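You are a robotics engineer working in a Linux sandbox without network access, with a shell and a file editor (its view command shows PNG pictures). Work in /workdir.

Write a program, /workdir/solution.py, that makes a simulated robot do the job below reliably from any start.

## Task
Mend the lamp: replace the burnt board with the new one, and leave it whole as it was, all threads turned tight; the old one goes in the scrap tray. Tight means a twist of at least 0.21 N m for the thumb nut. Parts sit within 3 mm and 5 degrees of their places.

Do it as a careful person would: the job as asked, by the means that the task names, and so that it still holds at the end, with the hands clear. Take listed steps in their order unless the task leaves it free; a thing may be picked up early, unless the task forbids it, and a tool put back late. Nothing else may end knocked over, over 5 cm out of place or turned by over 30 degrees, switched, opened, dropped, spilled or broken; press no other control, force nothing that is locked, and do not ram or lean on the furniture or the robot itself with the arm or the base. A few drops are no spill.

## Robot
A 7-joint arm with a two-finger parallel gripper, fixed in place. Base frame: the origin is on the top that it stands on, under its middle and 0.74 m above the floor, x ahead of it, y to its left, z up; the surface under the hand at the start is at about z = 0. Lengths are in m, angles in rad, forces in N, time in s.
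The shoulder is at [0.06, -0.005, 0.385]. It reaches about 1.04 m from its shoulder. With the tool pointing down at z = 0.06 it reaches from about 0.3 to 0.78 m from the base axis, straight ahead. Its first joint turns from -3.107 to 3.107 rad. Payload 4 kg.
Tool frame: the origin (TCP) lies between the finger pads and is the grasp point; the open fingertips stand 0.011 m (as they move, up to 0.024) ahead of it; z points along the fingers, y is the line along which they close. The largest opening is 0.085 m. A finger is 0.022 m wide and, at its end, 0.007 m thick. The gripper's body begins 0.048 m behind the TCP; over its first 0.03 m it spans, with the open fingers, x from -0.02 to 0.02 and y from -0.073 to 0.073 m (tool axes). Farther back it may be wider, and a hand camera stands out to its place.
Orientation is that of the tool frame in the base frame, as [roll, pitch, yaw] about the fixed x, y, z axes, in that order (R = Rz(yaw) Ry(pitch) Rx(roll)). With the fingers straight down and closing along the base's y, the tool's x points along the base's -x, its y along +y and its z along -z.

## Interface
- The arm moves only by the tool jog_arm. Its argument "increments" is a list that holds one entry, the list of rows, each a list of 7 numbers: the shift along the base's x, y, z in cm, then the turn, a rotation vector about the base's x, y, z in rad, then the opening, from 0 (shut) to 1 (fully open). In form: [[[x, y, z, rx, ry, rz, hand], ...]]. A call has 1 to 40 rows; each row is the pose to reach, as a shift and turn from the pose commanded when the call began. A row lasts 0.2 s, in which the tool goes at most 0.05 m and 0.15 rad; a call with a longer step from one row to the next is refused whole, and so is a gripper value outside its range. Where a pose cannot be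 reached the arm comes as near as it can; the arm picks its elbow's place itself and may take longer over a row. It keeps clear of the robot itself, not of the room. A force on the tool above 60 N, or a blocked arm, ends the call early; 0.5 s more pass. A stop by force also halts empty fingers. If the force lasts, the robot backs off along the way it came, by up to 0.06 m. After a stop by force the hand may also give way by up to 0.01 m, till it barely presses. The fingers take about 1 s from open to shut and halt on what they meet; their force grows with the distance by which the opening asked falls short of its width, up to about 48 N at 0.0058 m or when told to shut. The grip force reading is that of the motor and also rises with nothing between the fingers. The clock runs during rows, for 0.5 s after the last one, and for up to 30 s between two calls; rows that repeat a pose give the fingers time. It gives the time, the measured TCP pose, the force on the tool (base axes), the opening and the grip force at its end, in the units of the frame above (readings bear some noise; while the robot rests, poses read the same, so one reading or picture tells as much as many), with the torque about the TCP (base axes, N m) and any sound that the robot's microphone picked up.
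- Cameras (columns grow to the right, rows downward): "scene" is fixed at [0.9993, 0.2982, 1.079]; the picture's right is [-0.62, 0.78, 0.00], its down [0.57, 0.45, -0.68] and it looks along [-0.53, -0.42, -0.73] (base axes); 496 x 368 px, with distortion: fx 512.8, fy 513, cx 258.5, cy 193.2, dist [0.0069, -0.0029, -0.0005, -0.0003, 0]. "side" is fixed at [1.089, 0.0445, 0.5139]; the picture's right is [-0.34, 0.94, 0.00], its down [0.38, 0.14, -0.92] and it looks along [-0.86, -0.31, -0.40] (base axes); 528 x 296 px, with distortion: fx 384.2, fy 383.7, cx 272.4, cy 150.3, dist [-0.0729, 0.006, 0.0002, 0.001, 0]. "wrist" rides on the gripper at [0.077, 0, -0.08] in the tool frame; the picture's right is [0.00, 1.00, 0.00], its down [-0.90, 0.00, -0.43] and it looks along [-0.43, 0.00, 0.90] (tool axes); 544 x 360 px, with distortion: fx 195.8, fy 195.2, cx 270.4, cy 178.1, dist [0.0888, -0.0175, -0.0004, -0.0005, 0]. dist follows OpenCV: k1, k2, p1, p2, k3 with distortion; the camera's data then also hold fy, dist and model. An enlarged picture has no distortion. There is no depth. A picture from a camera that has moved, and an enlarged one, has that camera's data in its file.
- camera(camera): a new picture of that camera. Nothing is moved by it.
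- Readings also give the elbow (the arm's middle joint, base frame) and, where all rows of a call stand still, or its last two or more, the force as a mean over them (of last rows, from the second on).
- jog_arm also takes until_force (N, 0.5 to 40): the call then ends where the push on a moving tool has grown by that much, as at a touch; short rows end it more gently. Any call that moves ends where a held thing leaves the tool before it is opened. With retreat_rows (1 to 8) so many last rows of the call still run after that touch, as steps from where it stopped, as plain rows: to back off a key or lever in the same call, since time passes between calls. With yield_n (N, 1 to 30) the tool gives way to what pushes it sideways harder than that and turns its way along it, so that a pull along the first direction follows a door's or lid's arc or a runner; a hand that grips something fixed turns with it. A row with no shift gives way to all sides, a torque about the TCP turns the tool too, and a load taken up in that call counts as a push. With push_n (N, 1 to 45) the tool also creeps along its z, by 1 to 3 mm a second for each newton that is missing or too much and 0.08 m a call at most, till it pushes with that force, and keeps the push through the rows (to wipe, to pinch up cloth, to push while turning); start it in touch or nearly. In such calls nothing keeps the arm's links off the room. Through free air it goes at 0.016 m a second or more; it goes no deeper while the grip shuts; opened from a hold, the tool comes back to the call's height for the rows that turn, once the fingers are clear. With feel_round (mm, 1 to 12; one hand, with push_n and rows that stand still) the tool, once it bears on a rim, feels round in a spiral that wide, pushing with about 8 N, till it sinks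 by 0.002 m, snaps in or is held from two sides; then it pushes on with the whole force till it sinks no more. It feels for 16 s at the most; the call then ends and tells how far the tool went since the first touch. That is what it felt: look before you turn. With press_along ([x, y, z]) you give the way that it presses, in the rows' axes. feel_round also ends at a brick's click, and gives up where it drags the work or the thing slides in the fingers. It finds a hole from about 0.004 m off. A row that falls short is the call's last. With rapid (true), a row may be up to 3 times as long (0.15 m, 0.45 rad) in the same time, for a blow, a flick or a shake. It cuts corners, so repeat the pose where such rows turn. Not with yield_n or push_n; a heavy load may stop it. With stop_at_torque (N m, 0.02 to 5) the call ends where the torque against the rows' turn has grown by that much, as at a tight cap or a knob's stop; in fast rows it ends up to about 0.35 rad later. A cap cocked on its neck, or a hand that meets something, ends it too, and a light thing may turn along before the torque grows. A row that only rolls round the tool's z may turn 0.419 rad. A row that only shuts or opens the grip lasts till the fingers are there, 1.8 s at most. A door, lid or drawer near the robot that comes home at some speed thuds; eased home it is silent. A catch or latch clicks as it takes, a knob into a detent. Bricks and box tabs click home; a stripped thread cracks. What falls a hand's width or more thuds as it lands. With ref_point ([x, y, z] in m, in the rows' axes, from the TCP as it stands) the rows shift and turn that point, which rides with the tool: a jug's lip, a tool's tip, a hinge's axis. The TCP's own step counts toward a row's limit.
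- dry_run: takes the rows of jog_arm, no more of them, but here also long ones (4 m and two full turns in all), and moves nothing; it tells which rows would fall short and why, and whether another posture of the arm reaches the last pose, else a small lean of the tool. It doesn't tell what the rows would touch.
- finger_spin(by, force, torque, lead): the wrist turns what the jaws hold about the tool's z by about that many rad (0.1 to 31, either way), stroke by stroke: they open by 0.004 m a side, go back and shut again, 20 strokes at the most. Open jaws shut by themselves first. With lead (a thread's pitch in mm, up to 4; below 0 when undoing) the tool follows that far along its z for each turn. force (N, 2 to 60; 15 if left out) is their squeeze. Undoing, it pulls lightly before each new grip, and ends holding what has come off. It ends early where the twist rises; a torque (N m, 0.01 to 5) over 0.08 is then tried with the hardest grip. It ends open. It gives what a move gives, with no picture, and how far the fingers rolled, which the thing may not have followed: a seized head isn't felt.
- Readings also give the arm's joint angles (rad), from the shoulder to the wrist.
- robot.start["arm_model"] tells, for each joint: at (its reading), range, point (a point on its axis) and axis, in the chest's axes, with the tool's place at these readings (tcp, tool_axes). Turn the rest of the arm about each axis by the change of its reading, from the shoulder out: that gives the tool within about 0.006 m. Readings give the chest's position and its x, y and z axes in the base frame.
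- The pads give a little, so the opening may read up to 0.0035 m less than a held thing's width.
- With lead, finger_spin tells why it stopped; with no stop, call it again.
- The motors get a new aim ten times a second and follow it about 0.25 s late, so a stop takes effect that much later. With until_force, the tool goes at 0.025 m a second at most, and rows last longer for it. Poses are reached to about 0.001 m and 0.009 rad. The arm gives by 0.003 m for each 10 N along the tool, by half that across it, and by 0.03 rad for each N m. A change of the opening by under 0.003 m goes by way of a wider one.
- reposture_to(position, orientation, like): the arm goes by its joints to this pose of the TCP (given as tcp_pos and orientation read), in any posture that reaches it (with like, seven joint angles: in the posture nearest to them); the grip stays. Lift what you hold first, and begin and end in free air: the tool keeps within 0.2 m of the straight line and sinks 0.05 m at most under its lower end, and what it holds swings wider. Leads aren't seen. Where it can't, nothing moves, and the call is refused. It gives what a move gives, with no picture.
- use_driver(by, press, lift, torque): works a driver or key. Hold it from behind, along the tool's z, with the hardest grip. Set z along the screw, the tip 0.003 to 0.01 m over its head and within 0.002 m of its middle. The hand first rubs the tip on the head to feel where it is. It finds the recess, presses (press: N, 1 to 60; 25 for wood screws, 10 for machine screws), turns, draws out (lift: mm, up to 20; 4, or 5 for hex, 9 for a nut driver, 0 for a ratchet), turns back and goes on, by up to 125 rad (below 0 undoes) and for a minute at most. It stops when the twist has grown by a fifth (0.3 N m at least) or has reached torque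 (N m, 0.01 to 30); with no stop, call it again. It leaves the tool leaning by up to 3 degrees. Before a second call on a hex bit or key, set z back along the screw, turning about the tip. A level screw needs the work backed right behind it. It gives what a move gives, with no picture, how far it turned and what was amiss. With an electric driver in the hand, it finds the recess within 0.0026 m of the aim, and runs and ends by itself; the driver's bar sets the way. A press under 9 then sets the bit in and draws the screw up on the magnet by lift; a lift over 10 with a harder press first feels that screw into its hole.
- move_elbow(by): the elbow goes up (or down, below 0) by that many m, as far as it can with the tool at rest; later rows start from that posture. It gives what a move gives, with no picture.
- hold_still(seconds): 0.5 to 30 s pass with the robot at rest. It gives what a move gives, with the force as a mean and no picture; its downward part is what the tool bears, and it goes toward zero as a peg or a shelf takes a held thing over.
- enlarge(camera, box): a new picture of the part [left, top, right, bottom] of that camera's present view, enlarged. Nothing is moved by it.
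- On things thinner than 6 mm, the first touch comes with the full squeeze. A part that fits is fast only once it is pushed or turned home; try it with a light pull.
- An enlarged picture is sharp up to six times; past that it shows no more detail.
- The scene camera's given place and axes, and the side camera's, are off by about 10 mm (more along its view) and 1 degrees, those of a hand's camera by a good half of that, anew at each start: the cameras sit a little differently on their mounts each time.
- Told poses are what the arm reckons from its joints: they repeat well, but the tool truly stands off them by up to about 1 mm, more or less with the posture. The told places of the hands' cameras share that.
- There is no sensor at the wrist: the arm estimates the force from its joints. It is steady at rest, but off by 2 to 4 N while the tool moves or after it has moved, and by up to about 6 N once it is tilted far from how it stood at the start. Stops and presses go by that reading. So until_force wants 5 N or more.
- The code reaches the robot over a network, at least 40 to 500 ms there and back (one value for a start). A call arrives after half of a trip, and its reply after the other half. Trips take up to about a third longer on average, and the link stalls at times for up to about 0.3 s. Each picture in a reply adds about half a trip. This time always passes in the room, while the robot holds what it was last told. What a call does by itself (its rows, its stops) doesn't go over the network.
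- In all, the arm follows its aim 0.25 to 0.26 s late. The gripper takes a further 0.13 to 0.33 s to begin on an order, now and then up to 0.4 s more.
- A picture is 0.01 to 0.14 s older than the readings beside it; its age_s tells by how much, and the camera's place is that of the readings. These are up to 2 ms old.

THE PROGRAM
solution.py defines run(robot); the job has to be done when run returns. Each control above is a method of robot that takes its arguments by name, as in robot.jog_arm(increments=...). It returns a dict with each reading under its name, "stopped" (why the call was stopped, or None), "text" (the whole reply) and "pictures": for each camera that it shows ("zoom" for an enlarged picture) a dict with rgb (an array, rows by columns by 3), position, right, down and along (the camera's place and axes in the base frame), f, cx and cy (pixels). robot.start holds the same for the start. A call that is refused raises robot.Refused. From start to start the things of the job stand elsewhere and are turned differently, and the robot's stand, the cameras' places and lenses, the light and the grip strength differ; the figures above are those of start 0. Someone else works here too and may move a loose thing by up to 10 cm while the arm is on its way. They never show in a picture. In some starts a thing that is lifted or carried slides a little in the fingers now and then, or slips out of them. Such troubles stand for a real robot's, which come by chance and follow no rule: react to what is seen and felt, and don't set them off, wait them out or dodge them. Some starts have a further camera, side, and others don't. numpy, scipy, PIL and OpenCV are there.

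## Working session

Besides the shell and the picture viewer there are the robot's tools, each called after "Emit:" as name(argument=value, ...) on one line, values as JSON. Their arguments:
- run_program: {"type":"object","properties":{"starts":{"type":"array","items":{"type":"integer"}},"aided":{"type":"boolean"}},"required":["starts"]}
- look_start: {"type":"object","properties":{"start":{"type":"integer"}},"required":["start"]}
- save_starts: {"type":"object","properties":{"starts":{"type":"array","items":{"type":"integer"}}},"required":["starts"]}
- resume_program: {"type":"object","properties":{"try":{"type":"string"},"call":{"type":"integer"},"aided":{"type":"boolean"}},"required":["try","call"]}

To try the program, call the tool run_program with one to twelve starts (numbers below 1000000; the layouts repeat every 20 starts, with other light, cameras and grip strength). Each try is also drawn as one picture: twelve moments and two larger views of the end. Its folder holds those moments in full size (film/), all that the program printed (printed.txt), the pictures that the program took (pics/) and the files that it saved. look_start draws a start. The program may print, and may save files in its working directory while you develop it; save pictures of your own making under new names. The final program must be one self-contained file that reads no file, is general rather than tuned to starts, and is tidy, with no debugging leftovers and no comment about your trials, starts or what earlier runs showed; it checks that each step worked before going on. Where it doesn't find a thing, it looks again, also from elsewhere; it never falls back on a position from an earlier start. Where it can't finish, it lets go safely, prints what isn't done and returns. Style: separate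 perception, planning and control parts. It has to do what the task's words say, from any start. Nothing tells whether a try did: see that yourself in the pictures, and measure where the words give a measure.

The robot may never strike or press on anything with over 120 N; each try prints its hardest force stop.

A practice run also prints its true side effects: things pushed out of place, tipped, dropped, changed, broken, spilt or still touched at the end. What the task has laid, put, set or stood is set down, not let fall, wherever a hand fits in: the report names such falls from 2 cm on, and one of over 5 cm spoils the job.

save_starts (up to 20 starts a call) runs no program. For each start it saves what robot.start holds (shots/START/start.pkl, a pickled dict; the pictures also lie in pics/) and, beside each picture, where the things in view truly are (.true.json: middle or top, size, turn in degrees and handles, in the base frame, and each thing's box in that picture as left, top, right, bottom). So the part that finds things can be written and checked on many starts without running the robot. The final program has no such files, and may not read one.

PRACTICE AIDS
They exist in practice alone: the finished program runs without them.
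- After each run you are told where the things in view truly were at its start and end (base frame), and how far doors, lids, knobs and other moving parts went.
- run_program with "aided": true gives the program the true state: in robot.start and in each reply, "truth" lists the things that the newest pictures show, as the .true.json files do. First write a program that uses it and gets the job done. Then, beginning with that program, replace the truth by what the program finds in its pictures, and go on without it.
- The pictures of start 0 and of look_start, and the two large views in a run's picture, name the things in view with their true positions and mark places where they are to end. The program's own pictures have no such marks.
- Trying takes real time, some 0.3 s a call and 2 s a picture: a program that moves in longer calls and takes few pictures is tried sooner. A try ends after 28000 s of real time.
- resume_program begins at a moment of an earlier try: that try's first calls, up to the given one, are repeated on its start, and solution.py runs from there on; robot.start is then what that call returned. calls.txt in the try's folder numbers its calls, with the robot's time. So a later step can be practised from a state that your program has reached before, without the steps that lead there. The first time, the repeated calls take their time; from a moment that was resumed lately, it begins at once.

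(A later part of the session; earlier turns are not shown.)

```bash
cd /workdir && cat src/40_planning.py
```

```text
# ======================================================================================
# Planning: reach, grasps, goals and routes
# ======================================================================================

SHOULDER = np.array([0.06, 0.0, 0.385])
UPPER_ARM, FOREARM, HAND_LENGTH = 0.4208, 0.3143, 0.3095
TIP_GAP = 2.5 * MM
SAFE_HEIGHT = 0.38
LEANS = np.array([0, -10, 10, -20, 20, -30, 30, 38, 45, 52, 60]) * DEG

# Tilts at which an overturned thing may be let go, so that it comes to rest upright or nearer to that.
BAR_TILTS, NUT_TILTS = np.array([50]) * DEG, np.array([14, 53, 90, 109]) * DEG


def azimuth(point):
    return bearing(np.asarray(point) - SHOULDER)


def radius(point):
    return np.linalg.norm(np.asarray(point)[..., :2] - SHOULDER[:2], axis=-1)


def posture(tool):
    """The joint angles that reach a tool pose with the elbow up, or None if there are none."""
    wrist = tool[:3, 3] - HAND_LENGTH * tool[:3, 2] - SHOULDER
    span, out = np.linalg.norm(wrist), np.linalg.norm(wrist[:2])
    if not 0.243 < span < 0.722 or out < 0.15:
        return None
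    bend = np.arccos((span ** 2 - UPPER_ARM ** 2 - FOREARM ** 2) / (2 * UPPER_ARM * FOREARM))
    lift = np.arctan2(out, wrist[2]) - np.arctan2(FOREARM * np.sin(bend), UPPER_ARM + FOREARM * np.cos(bend))
    hand = (turn(Z * bearing(wrist)) @ turn(Y * (lift + bend))).T @ tool[:3, :3] @ np.diag([-1, -1, 1])
    sign = 1 if hand[0, 2] >= 0 else -1
    twist, pitch = np.arctan2(sign * hand[1, 2], sign * hand[0, 2]), sign * np.arccos(np.clip(hand[2, 2], -1, 1))
    roll = np.arctan2(hand[1, 0] - hand[0, 1], hand[0, 0] + hand[1, 1])
    if abs(pitch) > 1.9 or abs(roll) > 2.3:
        return None
    return [bearing(wrist), lift, 0.0, bend, -twist, pitch, wrap(twist - roll)]


def polar(tool):
    """A tool pose about the first joint: azimuth, radius, height, roll from outward, and tilt."""
    around = azimuth(tool[:3, 3])
    local = turn(-Z * around) @ tool[:3, :3]
    tilt = unit(np.cross(-Z, local[:, 2])) * angle_between(-Z, local[:, 2])
    return np.r_[around, radius(tool[:3, 3]), tool[2, 3], bearing(turn(-tilt) @ local[:, 0]), tilt]


def from_polar(values):
    around, out, z, roll = values[:4]
    rotation = turn(Z * around) @ turn(values[4:]) @ hand_pose((0, 0, 0), roll)[:3, :3]
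    return pose(SHOULDER * (1, 1, 0) + out * heading(around) + z * Z, rotation)


def outward(yaw, point):
    """Of a line's two directions, the one that points away from the robot."""
    return yaw if np.cos(yaw - azimuth(point)) >= 0 else wrap(yaw + np.pi)


def on_end(thing):
    """Whether it is a nut with its axis upright, either way up."""
    return thing.shape.round and abs(thing.pose[2, 2]) > 0.95


def lying(thing):
    """A frame in the thing's middle, x along it and z up as it lies, with its width and half height."""
    axes, half = thing.pose[:3, :3], thing.shape.half
    if thing.shape.round:
        frame = flat_pose(*thing.pose[:3, 3], bearing(axes[:, 0 if on_end(thing) else 2]))
        return frame, 2 * half[0], resting_height(thing.shape, axes)
    along, top = axes[:, 0], 2 if abs(axes[2, 2]) >= abs(axes[2, 1]) else 1
    up = axes[:, top] * np.sign(axes[2, top])
    return pose(thing.pose[:3, 3], np.column_stack([along, np.cross(up, along), up])), 2 * half[3 - top], half[top]


def attitude_of(thing):
    """How a thing is turned, apart from its heading and from any leaning."""
    return lying(thing)[0][:3, :3].T @ thing.pose[:3, :3]


def grasps(thing):
    """Ways to take a thing across its width, as (cost, tool pose); a plain one from above is cheapest."""
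    frame, width, drop = lying(thing)
    reach, yaws, raises = fingertip_reach(width), (0, np.pi), [0.0]
    offsets = [x for x in np.arange(-5, 6) * 0.015 if abs(x) <= max(thing.shape.half[0] - 0.019, 0)]
    if on_end(thing):
        yaws = np.arange(12) * np.pi / 6
    elif thing.shape.round:
        frame = shifted(frame, thing.pose[:3, 2] * (1, 1, 0) * (thing.shape.half[2] + NUT_NECK) / 2)
    if drop > 0.015 or not rests_on_bench(thing.shape, thing.pose) and frame[2, 2] < np.cos(3 * DEG):
        raises += [3 * MM, max(2 * drop - 0.02, min(6 * MM, 2 * drop - 7 * MM))]
    for yaw, offset, lean, higher in itertools.product(yaws, offsets, LEANS, raises):
        height = TIP_GAP + higher - drop + reach * np.cos(lean) + 0.011 * abs(np.sin(lean))
        along = offset - (reach - 6 * MM) * np.sin(lean)
        yield 12 * abs(offset) + abs(lean) + 20 * higher, frame @ hand_pose(heading(yaw) * along + height * Z, yaw, lean)


def way_out(tool):
    """The direction nearest to straight up in which open fingers leave a thing without touching it."""
    return unit(Z - tool[:3, 1] * tool[2, 1])


def push_points(thing):
    """Places along a thing's lower edges to push it at, as (point, direction, cost)."""
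    frame, width, drop = lying(thing)
    half_length = thing.shape.half[0]
    offsets = [x for x in (0, 0.02, -0.02, 0.04, -0.04) if abs(x) < half_length]
    for side in (-1, 1):
        spots = [((x, side * width / 2, -drop), Y, 8 * abs(x)) for x in offsets] + [((side * half_length, 0, -drop), X, 0.3)]
        for point, axis, cost in spots:
            yield np.maximum(apply(frame, point), (-np.inf, -np.inf, 0)), unit(-side * frame[:3, :3] @ axis * (1, 1, 0)), cost


def push_stances(point):
    """Poses of the shut hand with its fingertips just over the bench at a point, the handiest first."""
    stances, around = [], azimuth(point)
    tilts = [np.zeros(3)] + [heading(around + k * np.pi / 4) * a * DEG for k in range(8) for a in (15, 25, 35, 45, 52)]
    for tilt, swing in itertools.product(tilts, (0, 0.6, -0.6, 1.2, -1.2)):
        tool = turned(hand_pose(point, around + swing), tilt) @ pose(-fingertip_reach(0.0) * Z)
        stances.append(shifted(tool, Z * (4 * MM + np.abs(tool[2, :2]) @ (0.011, 0.008))))
    return sorted(stances, key=effort)


def effort(tool):
    """What a tool pose asks of the arm: tilt and roll, a long stretch, and the wrist going round towards the mast."""
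    wrist = tool[:3, 3] - HAND_LENGTH * tool[:3, 2]
    strain = 25 * max(np.linalg.norm(wrist - SHOULDER) - 0.7, 0) + max(azimuth(wrist) - 1.6, 0)
    return 0.4 * (1 + tool[2, 2]) + abs(tool[2, 1]) + 0.1 * abs(polar(tool)[3]) + strain


def overhead(tool):
    """An easy pose high above the bench and clear of the mast, near a tool pose."""
    around, out = polar(tool)[:2]
    return from_polar([min(around, 1.0), np.clip(out, 0.42, 0.6), SAFE_HEIGHT, 0, 0, 0, 0])


class Planner:
    """Holds what is known of the workplace and finds room in it."""

    def __init__(self):
        self.terrain, self.lamp, self.things = Terrain(), None, []

    def solids(self, without=None):
        base = [] if self.lamp is None else [apply(self.lamp, solid) for solid in BASE_SOLIDS]
        return STAND_SOLIDS + base + [s for t in self.others(without) for s in t.solids()]

    def others(self, thing):
        return [other for other in self.things if other is not thing and not other.lost]

    def elsewhere(self, thing, centre, reach, mapped=True):
        """A test for positions round a centre and on the bench that no other thing of the same colour accounts for."""
        near_bench = ndimage.maximum_filter(self.terrain.bench, 2 * int((thing.shape.half[1] + 0.02) / Terrain.CELL) + 1)

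        def allowed(positions):
            free = np.linalg.norm(positions[:, :2] - centre[:2], axis=1) < reach
            free &= self.terrain.at(near_bench, positions) | (not mapped)
            for other in self.others(thing):
                if other.shape.tint == thing.shape.tint:
                    free &= np.linalg.norm(positions - other.pose[:3, 3], axis=1) > 0.017
            return free

        return allowed

    def lamp_solids(self, without):
        """The lamp as it stands: its base and whatever is on it."""
        base = [apply(self.lamp, solid) for solid in BASE_SOLIDS]
        return base + [s for t in self.others(without) if t.pose[2, 3] > BASE_HALF[2] for s in t.solids()]

    def could_rest(self, thing, place):
        """Whether a thing at this place would touch something and sink into nothing."""
        if thing.shape.round and self.terrain.at(self.terrain.height, place[:3, 3]) > place[2, 3] + 0.12:
            return False
        points = apply(place, box_points(-thing.shape.half, thing.shape.half, 0.008) if not thing.shape.round else
                       np.concatenate([thing.shape.corners, np.zeros((1, 3))]))
        bodies = [(self.lamp, solid) for solid in BASE_SOLIDS[:2]]
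        for other in self.others(thing):
            bodies += [(other.pose, solid) for solid in (other.shape.solids if other.shape is TRAY else [other.shape.corners])]
        gap = min(box_distance(apply(inverse(p), points), solid).min() for p, solid in bodies)
        to_studs = min(box_distance(apply(inverse(self.lamp), points), solid).min() for solid in BASE_SOLIDS[2:])
        steady = not thing.shape.round or any(abs(angle_between(place[2, :3], Z) - angle_between(attitude[2], Z)) < 8 * DEG
                                              for attitude in attitudes(thing.shape))
        lowest = points[:, 2].min()
        return min(gap, lowest) > -4 * MM and min(gap, to_studs, lowest if steady else np.inf) < 6 * MM

    def surface(self, without=None):
        return self.terrain.surface(self.solids(without))

    def headroom(self, surface, points):
        return (points[..., 2] - self.terrain.at(surface, points)).min(-1)

    def fits(self, tool, opening, surface, margin=1 * MM):
        """Whether the hand reaches this pose from a little above and meets nothing there."""
        return (self.headroom(surface, apply(tool, hand_points(opening))) > margin
                and posture(tool) is not None and posture(shifted(tool, 0.04 * Z)) is not None)

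    def opening_for(self, tool, width, surface):
        """The widest approach opening that has room, or None."""
        openings = (min(width + play, FULL_OPENING) for play in (0.022, 0.012))
        return next((opening for opening in openings if self.fits(tool, opening, surface)), None)

    def viewpoint(self, target, yaw, away):
        """A free pose that points at the target from about that far, with the wrist bent."""
        surface = ndimage.maximum_filter(self.surface(), 5)
        sideways = np.cross(heading(azimuth(target)), Z)
        for extra, lean in itertools.product(np.arange(9) * 0.04, np.array([0, -10, 10, -20, 20, -30, 30, 40, 50]) * DEG):
            rotation = turn(sideways * lean) @ hand_pose((0, 0, 0), yaw)[:3, :3]
            tool = pose(target - (away + extra) * rotation[:, 2], rotation)
            if self.fits(tool, FULL_OPENING, surface, 0.015) and abs(posture(tool)[5]) > 0.55:
                return tool
        raise Trouble("there is no place to look from")

    def laying(self, thing, grip, goals, surface=None, limit=np.inf):
        """The cheapest goal at which a thing held at grip (tool frame) can be let go, as (cost, goal)."""
        best, release = (limit, None), lying(thing)[1] + 0.012
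        surface = self.surface(thing) if surface is None else surface
        for cost, goal in goals:
            if cost >= best[0]:
                break
            tool = goal @ inverse(grip)
            if tool[2, 2] < -np.cos(66 * DEG):
                cost += effort(tool)
                if cost < best[0] and self.fits(tool, release, surface, -1.5 * MM):
                    best = cost, goal
        return best

    def taking(self, thing, goals, limit=np.inf):
        """The cheapest grasp within the cost limit that also serves one of the goals.

        Returns (tool pose, opening), or None.
        """
        surface, width = self.surface(thing), lying(thing)[1]
        options = sorted(((cost + 0.5 * effort(tool), tool) for cost, tool in grasps(thing) if cost <= limit),
                         key=lambda option: option[0])
        best, best_cost = None, np.inf
        for cost, tool in options:
            opening = cost < best_cost and self.opening_for(tool, width, surface)
            if opening:
                rest, goal = self.laying(thing, inverse(tool) @ thing.pose, goals, surface, best_cost - cost)
                if goal is not None:
                    best, best_cost = (tool, opening), cost + rest
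        return best

    def seat_goals(self, thing):
        """The seat, turned in each way that the part fits it; none for a part that is not upright."""
        if thing.pose[2, 2] < np.cos(30 * DEG):
            return []
        turns = np.arange(12) * np.pi / 6 if thing.shape.round else (0, np.pi)
        costs = [0.0 if thing.shape.round or thing.shape.face or not angle else 1.0 for angle in turns]
        return [(cost, turned(thing.seat, Z * angle)) for cost, angle in zip(costs, turns)]

    def tray_goals(self, thing, tray):
        level = TRAY_FLOOR - tray.shape.half[2] + lying(thing)[2]
        goals = [(10 * np.hypot(x, y), tray.pose @ flat_pose(x, y, level, yaw) @ pose(rotation=attitude_of(thing)))
                 for x, y, yaw in itertools.product((0, -0.01, 0.01), (0, -0.008, 0.008), (0, np.pi))]
        return sorted(goals, key=lambda goal: goal[0])

    def free_spots(self, thing, count, step=0.015):
        """Places on the bench near the lamp, in easy reach and away from its edge, as (cost, upright pose)."""
        terrain, shape = self.terrain, thing.shape
        reserved = [s for t in self.things if t is not thing and t.spot is not None for s in t.solids(t.spot)]
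        surface = terrain.surface(self.solids(thing) + reserved)
        room = ndimage.distance_transform_edt(terrain.bench & (surface == 0)) * terrain.CELL
        brink = ndimage.distance_transform_edt(terrain.bench | (terrain.height > 0)) * terrain.CELL
        turns = (0,) if shape.round else np.arange(-2, 4) * np.pi / 6
        spots = box_points((-0.42, -0.3, shape.half[2]), (0.42, 0.3, shape.half[2]), step)
        places = np.tile(np.eye(4), (len(turns), len(spots), 1, 1))
        places[..., :3, :3] = np.array([turn(Z * angle) for angle in turns])[:, None]
        places[..., :3, 3] = spots
        places = self.lamp @ places.reshape(-1, 4, 4)
        outline, centres = apply_all(places, border_points(*shape.half[:2], 0.02)), places[:, :3, 3]
        space = np.minimum(terrain.at(room, outline).min(1), terrain.at(room, centres))
        home, low_things = thing.seat[:3, 3], (surface > 0) & (surface < 0.035)
        crossed = np.mean([terrain.at(low_things, outline + s * (home - centres)[:, None]) for s in (0.25, 0.5)], (0, 2))
        costs = (2 * np.linalg.norm(centres - home, axis=1) + 0.1 * np.abs(np.repeat(turns, len(spots))) + 0.5 * crossed
                 + 6 * np.maximum(0.055 - space, 0) + 30 * np.maximum(0.035 - space, 0) + 3 * np.maximum(np.abs(radius(centres) - 0.5) - 0.12, 0)
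                 + 4 * np.maximum((0.12 if shape.round else 0.06) - terrain.at(brink, outline).min(1), 0))
        wide, opening = ndimage.maximum_filter(surface, 5), shape.size[1] + 0.012

        def handy(i):
            plain = hand_pose((*centres[i, :2], 0.027), outward(bearing(places[i, :3, 0]), centres[i]))
            return space[i] >= 0.025 and 0.29 < radius(centres[i]) < 0.74 and self.fits(plain, opening, wide)

        return [(costs[i], places[i]) for i in itertools.islice(filter(handy, np.argsort(costs)), count)]

    def reserve_spots(self, things):
        """Gives each thing a parking spot of its own. Returns whether there was room for all."""
        for thing in things:
            thing.spot = None
        for thing in things:
            thing.spot = next((spot for _, spot in self.free_spots(thing, 1)), None)
        return all(thing.spot is not None for thing in things)

    def parking_goals(self, thing, attitudes=(UPRIGHT,), widely=False):
        """Poses in which to lay a thing on the bench, as (cost, pose), the cheapest first."""
        spots = self.free_spots(thing, 60 if thing.shape.round else 400, 0.035) if widely else self.free_spots(thing, 60)
        turns = np.arange(-3, 3) * np.pi / 3 if thing.shape.round else (0, np.pi)
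        return [(cost, at_height(spot, resting_height(thing.shape, attitude)) @ pose(rotation=turn(Z * angle) @ attitude))
                for cost, spot in spots for angle in turns for attitude in attitudes]

    def staging_goals(self, thing):
        """Lists of goals for a thing that no grasp takes straight to its goal: upright, nearer upright, or as it lies."""
        yield self.parking_goals(thing)
        yield self.parking_goals(thing, widely=True)
        tilts, spins = (NUT_TILTS, np.arange(4) * np.pi / 2) if thing.shape.round else (BAR_TILTS, (0, np.pi))
        for tilt in tilts[tilts < angle_between(thing.pose[:3, 2], Z) - 25 * DEG]:
            yield self.parking_goals(thing, [turn(X * tilt) @ turn(Z * spin) for spin in spins], widely=True)
        if thing.pose[2, 2] < 0.9:
            surface, goals = self.surface(thing), self.parking_goals(thing, [attitude_of(thing)], widely=True)
            handy = (goal for goal in goals if self.easy_to_right(Thing(thing.name, thing.shape, goal[1]), surface))
            yield list(itertools.islice(handy, 24))

    def easy_to_right(self, thing, surface):
        """Whether an overturned thing lies so that the hand can lean over it as righting it takes."""
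        if thing.shape.round:
            return thing.pose[:3, 2] @ heading(azimuth(thing.pose[:3, 3])) > -0.1
        return not thing.on_its_face() or self.end_grasp(thing, surface) is not None

    def end_grasp(self, thing, surface):
        """A grasp at one end of a bar that leans far towards its middle, as (tool pose, opening), or None."""
        for _, tool in sorted(grasps(thing), key=lambda option: -option[0]):
            slant, along = (inverse(thing.pose) @ tool)[0, 2:]
            if abs(along) > thing.shape.half[0] - 0.022 and -slant * np.sign(along) > np.sin(50 * DEG):
                opening = self.opening_for(tool, thing.shape.size[1], surface)
                if opening:
                    return tool, opening
        return None

    def somersault(self, thing, grip):
        """Tool poses that stand a bar, held by one end, on its other end and lower it upright onto the bench.

        The bar swivels between the pads on the way. Returns the poses and where it ends up, or None.
        """
        surface, half = self.surface(thing), thing.shape.half
        tip, opening = fingertip_reach(2 * half[1]), 2 * half[1] + 0.013
        pad = apply(inverse(grip), box_points((-0.011, 0, tip - 0.037), (0.011, 0, tip), 2 * MM))
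        swivel = pad[np.argsort(box_distance(pad, thing.shape.corners * (1, 9, 1)))[:50]].mean(0)
        far = -np.sign(swivel[0])
        for _, goal in self.parking_goals(thing, widely=True):
            heel, axis = apply(goal, half * (far, 0, -1)), far * goal[:3, 1]
            steep = (turned(goal, axis * 77 * DEG, heel) @ inverse(grip))[:3, :3]
            poses = []
            for share in np.linspace(1, 0, 13):
                rotation = turn(axis * 26 * DEG * share) @ steep
                at = apply(turned(goal, axis * 77 * DEG * (1 - share), heel), swivel) - 0.01 * share * far * goal[:3, 0]
                tool = pose(at - rotation @ apply(grip, swivel), rotation)
                tool = shifted(tool, Z * max(4 * MM - apply(tool, hand_points(2 * half[1]))[:, 2].min(), 0))
                if not self.fits(tool, opening, surface):
                    break
                poses.insert(0, tool)
            else:
                return poses, goal
        return None

    def awkwardness(self, thing, surface):
        """The cost of the handiest grasp that has room, or more if there is none."""
        options = sorted(grasps(thing), key=lambda option: option[0])
        cost = next((cost for cost, tool in options if self.opening_for(tool, lying(thing)[1], surface)), 2.0)
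        return cost + abs(radius(thing.pose[:3, 3]) - 0.5)

    def nudge(self, thing):
        """A push with shut fingers that slides a thing to where it is easier to take.

        Returns the tool's poses at the start and the end and where the thing should then be, or None.
        """
        surface, others, pushes = self.surface(), self.surface(thing), []
        present, (frame, _, drop) = self.awkwardness(thing, others), lying(thing)
        settled = flat_pose(*frame[:2, 3], drop, bearing(frame[:3, 0])) @ pose(rotation=attitude_of(thing))
        for (contact, direction, cost), travel in itertools.product(push_points(thing), (0.04, 0.07)):
            outcome = Thing(thing.name, thing.shape, shifted(settled, travel * direction))
            swept = np.concatenate([apply(shifted(thing.pose, share * travel * direction), thing.shape.body) for share in (0.5, 1)])
            if self.headroom(others, swept) > -4 * MM and self.terrain.at(self.terrain.bench, swept).mean() > 0.8:
                gain = present - self.awkwardness(outcome, others)
                if gain > 0.02:
                    pushes.append((cost - gain, contact, direction, travel, outcome.pose))
        for _, contact, direction, travel, outcome in sorted(pushes, key=lambda push: push[0]):
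            for stance, gap in itertools.product(push_stances(contact), np.arange(2, 8) * 0.008):
                start = shifted(stance, -gap * direction)
                end = shifted(stance, (travel - 0.01) * direction)
                if self.fits(start, 0.0, surface) and self.fits(end, 0.0, others):
                    return start, end, outcome
        return None

    def from_under_stand(self, tool, body, carried):
        """The nearest pose on the same level from which the body's points (tool frame) rise past the stand's plate."""
        plate, surface = STAND_SOLIDS[0], self.surface(carried)
        for reach, angle in itertools.product(np.arange(12) * 0.012, np.arange(12) * np.pi / 6):
            goal = shifted(tool, reach * heading(angle))
            points = apply(goal, body)
            if box_distance(points, plate).min() > 4 * MM and (not reach or self.headroom(surface, points) > 0):
                return goal
        return tool

    def route(self, start, end, body, carried=None):
        """Waypoints round the first joint that keep the body's points (tool frame) over everything.

        A carried thing is kept low and over the bench.
        """
        surface = ndimage.maximum_filter(self.surface(carried), 7)
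        first, last = polar(start), polar(end)
        count = 3 + int(distance(start, end) / 0.012 + np.abs(last - first)[3:].sum() / 0.1)
        shares, stride = np.linspace(0, 1, count)[:, None], 2 if carried else 3
        options = []
        for bulge in np.array([0, 1, -1, 2, -2, 3.5, -3.5]) * min(0.04, distance(start, end) / 5):
            steps = first + shares * (last - first)
            steps[:, 1] += bulge * np.sin(np.pi * shares[:, 0])
            if carried:
                steps[:, 2] = min(first[2], last[2])
            points = apply_all(np.array([from_polar(step) for step in steps]), body)
            needed = steps[:, 2] + (0.012 if carried else 0.014) - self.headroom(surface, points)
            steps[:, 2] = np.maximum(steps[:, 2], ndimage.maximum_filter1d(np.minimum(needed, SAFE_HEIGHT), 2 * stride + 1))
            poses = [from_polar(step) for step in steps]
            cost = steps[:, 2].max() + steps[:, 2].mean() + 0.3 * abs(bulge) + np.mean([posture(p) is None for p in poses])
            cost += 3 * np.mean(needed > SAFE_HEIGHT)
            if carried:
                cost += 1 - self.terrain.at(self.terrain.bench, np.array(poses)[:, :3, 3]).mean()
            options.append((cost, poses))
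        poses = min(options, key=lambda option: option[0])[1]
        return poses[:-1:stride] + poses[-1:]
```

```bash
cd /workdir && cat src/65_hands.py src/70_job.py
```

```text
# ======================================================================================
# Skills: taking, laying down and screwing
# ======================================================================================

class Workman(Scout):
    """Takes, carries, lays down and screws things, and checks each of these steps."""

    STROKE = 1.85

    def approach(self, thing, tool, opening):
        """Brings the open fingers round a thing, after a last look at it from just above."""
        arm, before = self.arm, lying(thing)[0]
        arm.set_opening(opening)
        self.go(shifted(tool, 0.035 * way_out(tool)))
        sighting = self.confirm(thing, [self.detail(thing.shape, thing.pose[:3, 3], self.look())])
        if sighting.quality < LIKELY:
            raise Trouble(f"the {thing.name} is no longer where it was")
        self.accept(thing, sighting)
        if not thing.handled and thing.seated() and not thing.shape.face:
            thing.seat = flat_pose(*thing.pose[:2, 3], thing.seat[2, 3], bearing(thing.pose[:3, 0]))
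        thing.handled, after = True, lying(thing)[0]
        swing = wrap(2 * (bearing(after[:3, 0]) - bearing(before[:3, 0]))) / 2
        tool = shifted(turned(tool, Z * swing, before[:3, 3]), (after[:3, 3] - before[:3, 3]) * (1, 1, 0))
        arm.settle(shifted(tool, 0.03 * way_out(tool)), 1 * MM)
        if arm.follow([shifted(tool, 1 * MM * way_out(tool))], 0.025, until_force=9):
            raise Trouble(f"the fingers met something beside the {thing.name}")
        arm.settle(tool, 0.6 * MM)

    def close_on(self, thing):
        self.arm.set_opening(0.0)
        if abs(self.arm.width - lying(thing)[1] + 1 * MM) > 5 * MM:
            raise Trouble(f"the fingers did not close on the {thing.name}")

    def hold(self, thing):
        self.held, self.grip = thing, inverse(self.arm.tool) @ thing.pose
        self.grip[1, 3] = 0

    def held_pose(self):
        return self.arm.tool @ self.grip

    def take(self, thing, tool, opening):
        """Grips a thing and lifts it free."""
        self.approach(thing, tool, opening)
        if thing.shape.round and thing.seated():
            self.unscrew(thing)
        else:
            self.close_on(thing)
            self.hold(thing)
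        bottom = apply(self.held_pose(), thing.shape.corners)[:, 2].min()
        on_studs = bottom > PIN_TOP
        if self.arm.feel(Z * (max(STUD_TOP + 6 * MM - bottom, 4 * MM) if on_studs else 0.014), 16):
            raise Trouble(f"the {thing.name} is caught")
        self.check_grip()

    def check_grip(self):
        """Measures where the held thing sits in the fingers. Returns whether it could be seen."""
        thing, tool = self.held, self.arm.tool
        thing.pose = self.held_pose()
        if not self.arm.clamped():
            raise Trouble(f"the {thing.name} is gone from the fingers")
        sighting = find_in_hand(thing.shape, thing.pose, self.detail(thing.shape, thing.pose[:3, 3], self.look()), tool)
        if sighting.quality > LIKELY:
            thing.pose, self.grip = sighting.pose, inverse(tool) @ sighting.pose
        return sighting.quality > LIKELY

    def let_go(self, place):
        """Opens the fingers and draws them out, leaving the held thing at this place."""
        self.arm.set_opening(min(self.arm.width + 0.013, FULL_OPENING))
        self.held.pose, self.held = place, None
        self.arm.shift(0.035 * way_out(self.arm.tool))

    def height_over(self, goal):
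        return self.held_pose()[2, 3] - goal[2, 3]

    def lay(self, goals):
        """Carries the held thing to the best of the goals and sets it down there."""
        thing = self.held
        goal = self.plan.laying(thing, self.grip, goals)[1]
        if goal is None:
            raise Trouble(f"the {thing.name} cannot be set down as it is held")
        if distance(goal, thing.seat) < 1 * MM:
            return self.insert(goal)
        self.go(shifted(goal, 0.014 * Z) @ inverse(self.grip))
        self.check_grip()
        self.arm.settle(shifted(goal, 0.012 * Z) @ inverse(self.grip), 2.5 * MM)
        if not self.arm.feel(-0.022 * Z) or self.height_over(goal) > 8 * MM:
            self.plan.terrain.block(apply(goal, thing.shape.corners), 0.02)
            raise Trouble(f"the {thing.name} did not come down where it should")
        self.let_go(goal)
        thing.lost = goal[2, 2] < np.cos(3 * DEG)

    def sink(self, rest):
        """Lowers the held part till it bears on something, and eases it down to where it should rest.

        Returns whether it got there.
        """
        def down():
            return self.height_over(rest) <= 2 * MM

        if not self.arm.feel(-Z * (self.height_over(rest) + 6 * MM)):
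            return False
        if not down():
            self.arm.feel_round(3 * MM)
        if not down():
            self.arm.feel(-Z * (self.height_over(rest) + 3 * MM), 8)
        return down()

    def insert(self, seat):
        """Threads the held part onto its studs or pins, and lowers it into its seat or onto its thread."""
        arm, thing = self.arm, self.held
        above = at_height(seat, STUD_TOP + 6 * MM + thing.shape.half[2])
        rest = shifted(seat, Z * (THREAD_TURNS * THREAD_PITCH if thing.shape.round else 0))
        for attempt in range(4):
            self.go(above @ inverse(self.grip))
            seen = self.check_grip()
            if attempt and not seen or self.plan.laying(thing, self.grip, [(0, rest)])[1] is None:
                break
            arm.settle(above @ inverse(self.grip))
            if self.sink(rest):
                return self.let_go(rest)
            if arm.feel(-Z * self.height_over(above), 12):
                return self.let_go(self.held_pose())
        raise Trouble(f"the {thing.name} does not go into its seat")

    def recover(self):
        """Leaves the hand empty and clear after a step that went wrong."""
        arm, thing = self.arm, self.held
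        with contextlib.suppress(Trouble):
            if thing and arm.clamped() and not arm.feel(0.02 * Z, 16):
                self.lay(self.plan.parking_goals(thing, [attitude_of(thing)]))
        if self.held:
            with contextlib.suppress(Trouble):
                if arm.clamped():
                    arm.feel(-Z * arm.tool[2, 3], 14)
            thing.pose, thing.lost, self.held = self.held_pose(), True, None
        with contextlib.suppress(Trouble):
            if arm.clamped():
                arm.set_opening(min(arm.width + 0.013, FULL_OPENING))
            arm.shift(0.05 * way_out(arm.tool), 0.05)

    def nudge(self, thing):
        """Slides a thing with shut fingers to where it is easier to take."""
        push = self.plan.nudge(thing)
        if push is None:
            thing.lost = True
            raise Trouble(f"the {thing.name} lies where the hand cannot get at it")
        start, end, outcome = push
        self.arm.set_opening(0.0)
        self.go(shifted(start, 0.03 * Z))
        if not self.arm.follow([start], 0.025, until_force=9):
            self.arm.follow([end], 0.025, until_force=20)
            self.arm.shift(-3 * MM * unit(end[:3, 3] - start[:3, 3]))
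            thing.pose, thing.lost = outcome, True
        self.arm.shift(0.04 * Z)

    def turn_over(self, thing, tool, opening):
        """Takes a bar that lies on its face by one end and lays it down upright."""
        self.take(thing, tool, opening)
        plan = self.plan.somersault(thing, self.grip)
        if plan is None:
            raise Trouble(f"there is no room to turn the {thing.name} over")
        poses, goal = plan
        self.go(shifted(poses[0], 0.012 * Z))
        self.arm.feel(-0.02 * Z)
        self.arm.follow(poses[1:], 0.025, until_force=30)
        self.let_go(goal)
        thing.lost = True

    def advance(self, thing, goals, limit):
        """Moves a thing to one of the goals, or else makes that easier for the next time."""
        def carry(targets, most=np.inf):
            grasp = targets and self.plan.taking(thing, targets, most)
            if grasp:
                self.take(thing, *grasp)
                self.lay(targets)
            return bool(grasp)

        if not carry(goals, limit):
            grasp = thing.on_its_face() and self.plan.end_grasp(thing, self.plan.surface(thing))
            if grasp:
                self.turn_over(thing, *grasp)
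            elif not any(map(carry, self.plan.staging_goals(thing))):
                self.nudge(thing)

    def bring(self, thing, goals, arrived, limit=np.inf):
        """Moves a thing to one of goals() till it is seen to have arrived(); limit caps the cost of the last grasp."""
        for _ in range(12):
            try:
                self.locate(thing)
                if arrived():
                    return
                self.advance(thing, goals(), limit)
            except Trouble as trouble:
                print(f"Trying again: {trouble}.")
                self.recover()
        raise GiveUp(f"the {thing.name} could not be put where it belongs")

    def regrip(self, nut, swing):
        """Lets go of a nut on its stud and takes it again, the hand swung that far from outward.

        Returns the moment that the open hand read, as the zero for a measurement.
        """
        arm, centre = self.arm, nut.pose[:3, 3]
        height = TIP_GAP + 0.5 * MM - nut.shape.half[2] + fingertip_reach(nut.shape.size[0])
        arm.set_opening(0.037)
        arm.roll(swing - polar(arm.tool)[3], step=0.4)
        arm.settle(hand_pose(centre + Z * height, azimuth(centre) + swing), 0.8 * MM)
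        zero = arm.moment[2]
        self.close_on(nut)
        return zero

    def stroke(self, nut, way, **options):
        """Turns a nut by one stroke, up (way 1) or down (-1) its thread. Returns whether a stop ended it."""
        self.regrip(nut, -way * self.STROKE)
        before, room = polar(self.arm.tool)[3], min(nut.seat[2, 3] - nut.pose[2, 3], 0)
        stopped = self.arm.roll(2 * way * self.STROKE, max(way * self.STROKE / np.pi * THREAD_PITCH, room), **options)
        nut.pose = shifted(nut.pose, Z * max((polar(self.arm.tool)[3] - before) / (2 * np.pi) * THREAD_PITCH, room))
        return stopped

    def unscrew(self, nut):
        """Turns a nut till a light pull finds it free, and ends holding it."""
        for _ in range(3 * THREAD_TURNS):
            self.stroke(nut, 1)
            if nut.pose[2, 3] - nut.seat[2, 3] > (THREAD_TURNS - 0.8) * THREAD_PITCH:
                self.hold(nut)
                if not self.arm.feel(7 * MM * Z):
                    return
                self.held = None
                self.arm.settle(nut.pose @ inverse(self.grip), 1.5 * MM)
        raise Trouble(f"the {nut.name} does not come off")

    def reach_for(self, nut):
        grasp = self.plan.taking(nut, [(0, nut.pose)])
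        if grasp is None:
            raise Trouble(f"there is no room round the {nut.name}")
        self.approach(nut, *grasp)

    def leave_nut(self):
        self.arm.set_opening(0.04)
        self.arm.shift(0.035 * Z)

    def run_down(self, nut, turns):
        """Turns a nut part of the way down its thread."""
        self.reach_for(nut)
        last_stroke_from = max(nut.pose[2, 3] - turns * THREAD_PITCH, nut.seat[2, 3]) + self.STROKE / np.pi * THREAD_PITCH
        for _ in range(2 * THREAD_TURNS):
            if nut.pose[2, 3] > last_stroke_from:
                self.stroke(nut, -1, step=0.25, stop_at_torque=1.5 * TIGHT_TORQUE)
        self.leave_nut()

    def strain(self, nut, wanted):
        """Turns a nut on in small steps till it stands the wanted twist. Returns the last twist measured."""
        zero, twist = self.regrip(nut, 0.3), 0.0
        for _ in range(14):
            twist = self.arm.strain(-0.04) - zero
            if twist >= wanted:
                break
        return twist

    def tighten(self, nut, nearly_home):
        """Screws a nut down and returns the twist that it stood."""
        self.reach_for(nut)
        wanted = 1.8 * TIGHT_TORQUE
        for _ in range(3 * THREAD_TURNS):
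            if nearly_home:
                twist = self.strain(nut, wanted)
                if twist >= wanted:
                    self.leave_nut()
                    return twist
                if twist > 0.5 * TIGHT_TORQUE:
                    wanted = max(0.9 * wanted, 1.3 * TIGHT_TORQUE)
            stopped = self.stroke(nut, -1, step=0.25, stop_at_torque=1.5 * TIGHT_TORQUE)
            nearly_home = stopped or nut.pose[2, 3] < nut.seat[2, 3] + 0.01 * MM
        raise Trouble(f"the {nut.name} does not come tight")


# ======================================================================================
# The job
# ======================================================================================

class LampJob:
    """The repair, step by step."""

    def __init__(self, robot):
        self.start, self.man = robot.start, Workman(robot)
        self.plan, self.survey = self.man.plan, []
        self.nuts = [Thing(name, NUT) for name in ("first thumb nut", "second thumb nut")]
        self.covers = [Thing("shield", SHIELD), Thing("window", WINDOW), Thing("reflector", REFLECTOR)]
        self.burnt, self.new = Thing("burnt board", BURNT_BOARD), Thing("new board", NEW_BOARD)
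        self.tray = Thing("scrap tray", TRAY)
        self.plan.things = [*self.covers, *self.nuts, self.burnt, self.new, self.tray]

    def steps(self):
        """The steps as (what is to be done, action). The nuts are tightened in turn, so that the parts stay level."""
        first, second = self.nuts
        yield "find the lamp", self.find_lamp
        yield "find the new board and the scrap tray", self.find_the_rest
        yield "find room for the parts", self.make_room
        for thing in self.nuts + self.covers:
            yield f"take off the {thing.name}", functools.partial(self.take_off, thing)
        yield "put the burnt board in the scrap tray", self.scrap
        for thing in [self.new] + self.covers[::-1]:
            yield f"fit the {thing.name}", functools.partial(self.fit, thing)
        yield f"screw on the {first.name}", functools.partial(self.screw_on, first)
        yield f"screw the {second.name} tight", functools.partial(self.fasten, second)
        yield f"screw the {first.name} tight", functools.partial(self.fasten, first)
        yield f"check that the {second.name} is still tight", functools.partial(self.fasten, second)
        yield "check that the lamp is whole", self.inspect

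    def lamp_hints(self):
        """Where the lamp may be: by the pictures at the start, by new ones, and lastly all round the front."""
        cameras = self.man.cameras
        views = [cameras.wrist_view(picture, self.man.arm.width) if name == "wrist" else View(picture)
                 for name, picture in self.start["pictures"].items()]
        for _ in range(2):
            hints = [hint for view in views for hint in search(SHIELD, [view], SEAT_HEIGHT[SHIELD], count=1)]
            yield from (place[:3, 3] for place, score in sorted(hints, key=lambda hint: -hint[1]) if score > 0.45)
            views = cameras.room()
        yield from (SHOULDER + 0.42 * heading(angle) for angle in (0, 0.6, -0.6))

    def survey_lamp(self, hint):
        """Looks for the lamp from above a hint and then from all round it. Returns what calibrate does, or None."""
        man, arm = self.man, self.man.arm
        arm.reposture(from_polar([azimuth(hint), np.clip(radius(hint), 0.3, 0.6), SAFE_HEIGHT, 0, 0, 0, 0]))
        self.survey = [man.look()]
        for place, score in search(SHIELD, self.survey, SEAT_HEIGHT[SHIELD], count=1):
            if score > 0.5 and examine(SHIELD, place, self.survey, LEVEL).quality > 0.3:
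                centre = place[:3, 3]
                along, out = outward(bearing(place[:3, 0]), centre), azimuth(centre)
                for z, yaw in zip((SAFE_HEIGHT, 0.18, 0.16, 0.18, SAFE_HEIGHT), (out + 1.5, out + 1.5, along, out - 1.5, out - 1.5)):
                    arm.follow([hand_pose((*centre[:2], z), yaw)], 0.2)
                    self.survey.append(man.look())
                return calibrate(self.survey, flat_pose(*centre[:2], 0, along))
        return None

    def find_lamp(self):
        """Finds the lamp, and calibrates the wrist camera and maps the bench from views round it."""
        man, arm = self.man, self.man.arm
        arm.shift(Z * max(SAFE_HEIGHT + 0.02 - arm.tool[2, 3], 0), 0.15)
        result = next((found for found in map(self.survey_lamp, self.lamp_hints()) if found and found[2] > SURE), None)
        if result is None:
            raise GiveUp("the lamp is nowhere to be seen")
        self.plan.lamp, man.cameras.mount_error, _ = result
        man.cameras.tone = np.median([view.tone for view in self.survey], axis=0)
        for view in self.survey:
            view.pose = view.told @ man.cameras.mount_error
            self.plan.terrain.carve(view)
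        self.plan.terrain.explain(apply(self.plan.lamp, np.concatenate(BASE_SOLIDS)))
        for thing, x in zip([*self.covers, self.burnt, self.new, *self.nuts], (0, 0, 0, 0, 0, STUD_X, -STUD_X)):
            thing.seat = self.plan.lamp @ pose((x, 0, SEAT_HEIGHT[thing.shape]))
            if thing is not self.new:
                thing.pose, thing.lost = thing.seat, False

    def find_the_rest(self):
        """Finds the tray and the new board before anything is taken apart."""
        for thing in (self.tray, self.new):
            allowed = self.plan.elsewhere(thing, self.plan.lamp[:3, 3], 0.8)
            for sighting in self.man.sightings(thing, self.survey, allowed)[:1]:
                if sighting.quality > 0.3:
                    thing.pose, thing.lost = sighting.pose, False
            self.persist(functools.partial(self.man.locate, thing))

    def make_room(self):
        """Sets a parking spot aside for each part, mapping more of the bench till there is one for all."""
        for station in apply(self.plan.lamp, [(x, y, 0) for x in (-0.25, 0.25) for y in (-0.15, 0.15)]):
            if self.plan.reserve_spots(self.covers + self.nuts):
                return
            for swing in (-1.2, 1.2):
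                with contextlib.suppress(Trouble):
                    self.man.look_at(station, azimuth(station) + swing, 0.25)
        if not self.plan.reserve_spots(self.covers + self.nuts):
            raise GiveUp("there is no room to lay the parts down")

    def persist(self, action):
        """Runs an action, and again after a trouble."""
        for _ in range(3):
            try:
                return action()
            except Trouble as trouble:
                print(f"Trying again: {trouble}.")
                self.man.recover()
        return action()

    def take_off(self, thing):
        self.man.bring(thing, lambda: self.plan.parking_goals(thing), lambda: thing.pose[2, 3] < 0.04)
        thing.spot = None

    def scrap(self):
        def in_tray():
            corners = apply(inverse(self.tray.pose), self.burnt.solids()[0])
            return np.all(np.abs(corners[:, :2]) < TRAY.half[:2]) and corners[:, 2].mean() < TRAY.half[2]

        for _ in range(3):
            self.persist(functools.partial(self.man.locate, self.tray))
            if in_tray():
                return
            self.man.bring(self.burnt, lambda: self.plan.tray_goals(self.burnt, self.tray), in_tray)
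        raise GiveUp("the burnt board does not stay in the tray")

    def fit(self, thing):
        self.man.bring(thing, lambda: self.plan.seat_goals(thing), thing.seated, limit=0.4)

    def screw_on(self, nut):
        def action():
            self.fit(nut)
            self.man.run_down(nut, THREAD_TURNS - 1.2)

        self.persist(action)

    def fasten(self, nut):
        def home():
            return nut.seated() and nut.pose[2, 3] < nut.seat[2, 3] + 2.5 * MM

        def action():
            self.fit(nut)
            twist = self.man.tighten(nut, home())
            self.man.locate(nut)
            if not home():
                raise Trouble(f"the {nut.name} stands proud")
            print(f"The {nut.name} stands a twist of {twist:.2f} N m.")

        self.persist(action)

    def inspect(self):
        shield = self.covers[0]
        self.persist(functools.partial(self.man.locate, shield))
        if not shield.seated():
            raise GiveUp("the shield does not sit right")

    def withdraw(self):
        """Leaves the hand empty and clear of everything."""
        arm = self.man.arm
        if self.man.held or arm.clamped():
            self.man.recover()
        with contextlib.suppress(Trouble):
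            arm.shift(Z * max(0.28 - arm.tool[2, 3], 0), 0.1)


def run(robot):
    job = LampJob(robot)
    steps = list(job.steps())
    for number, (_, action) in enumerate(steps):
        try:
            action()
        except (Trouble, GiveUp) as reason:
            job.withdraw()
            print(f"Stopped, because {reason}. Not done: {'; '.join(name for name, _ in steps[number:])}.")
            return
    job.withdraw()
    print("The lamp is mended and the burnt board is in the scrap tray.")
```

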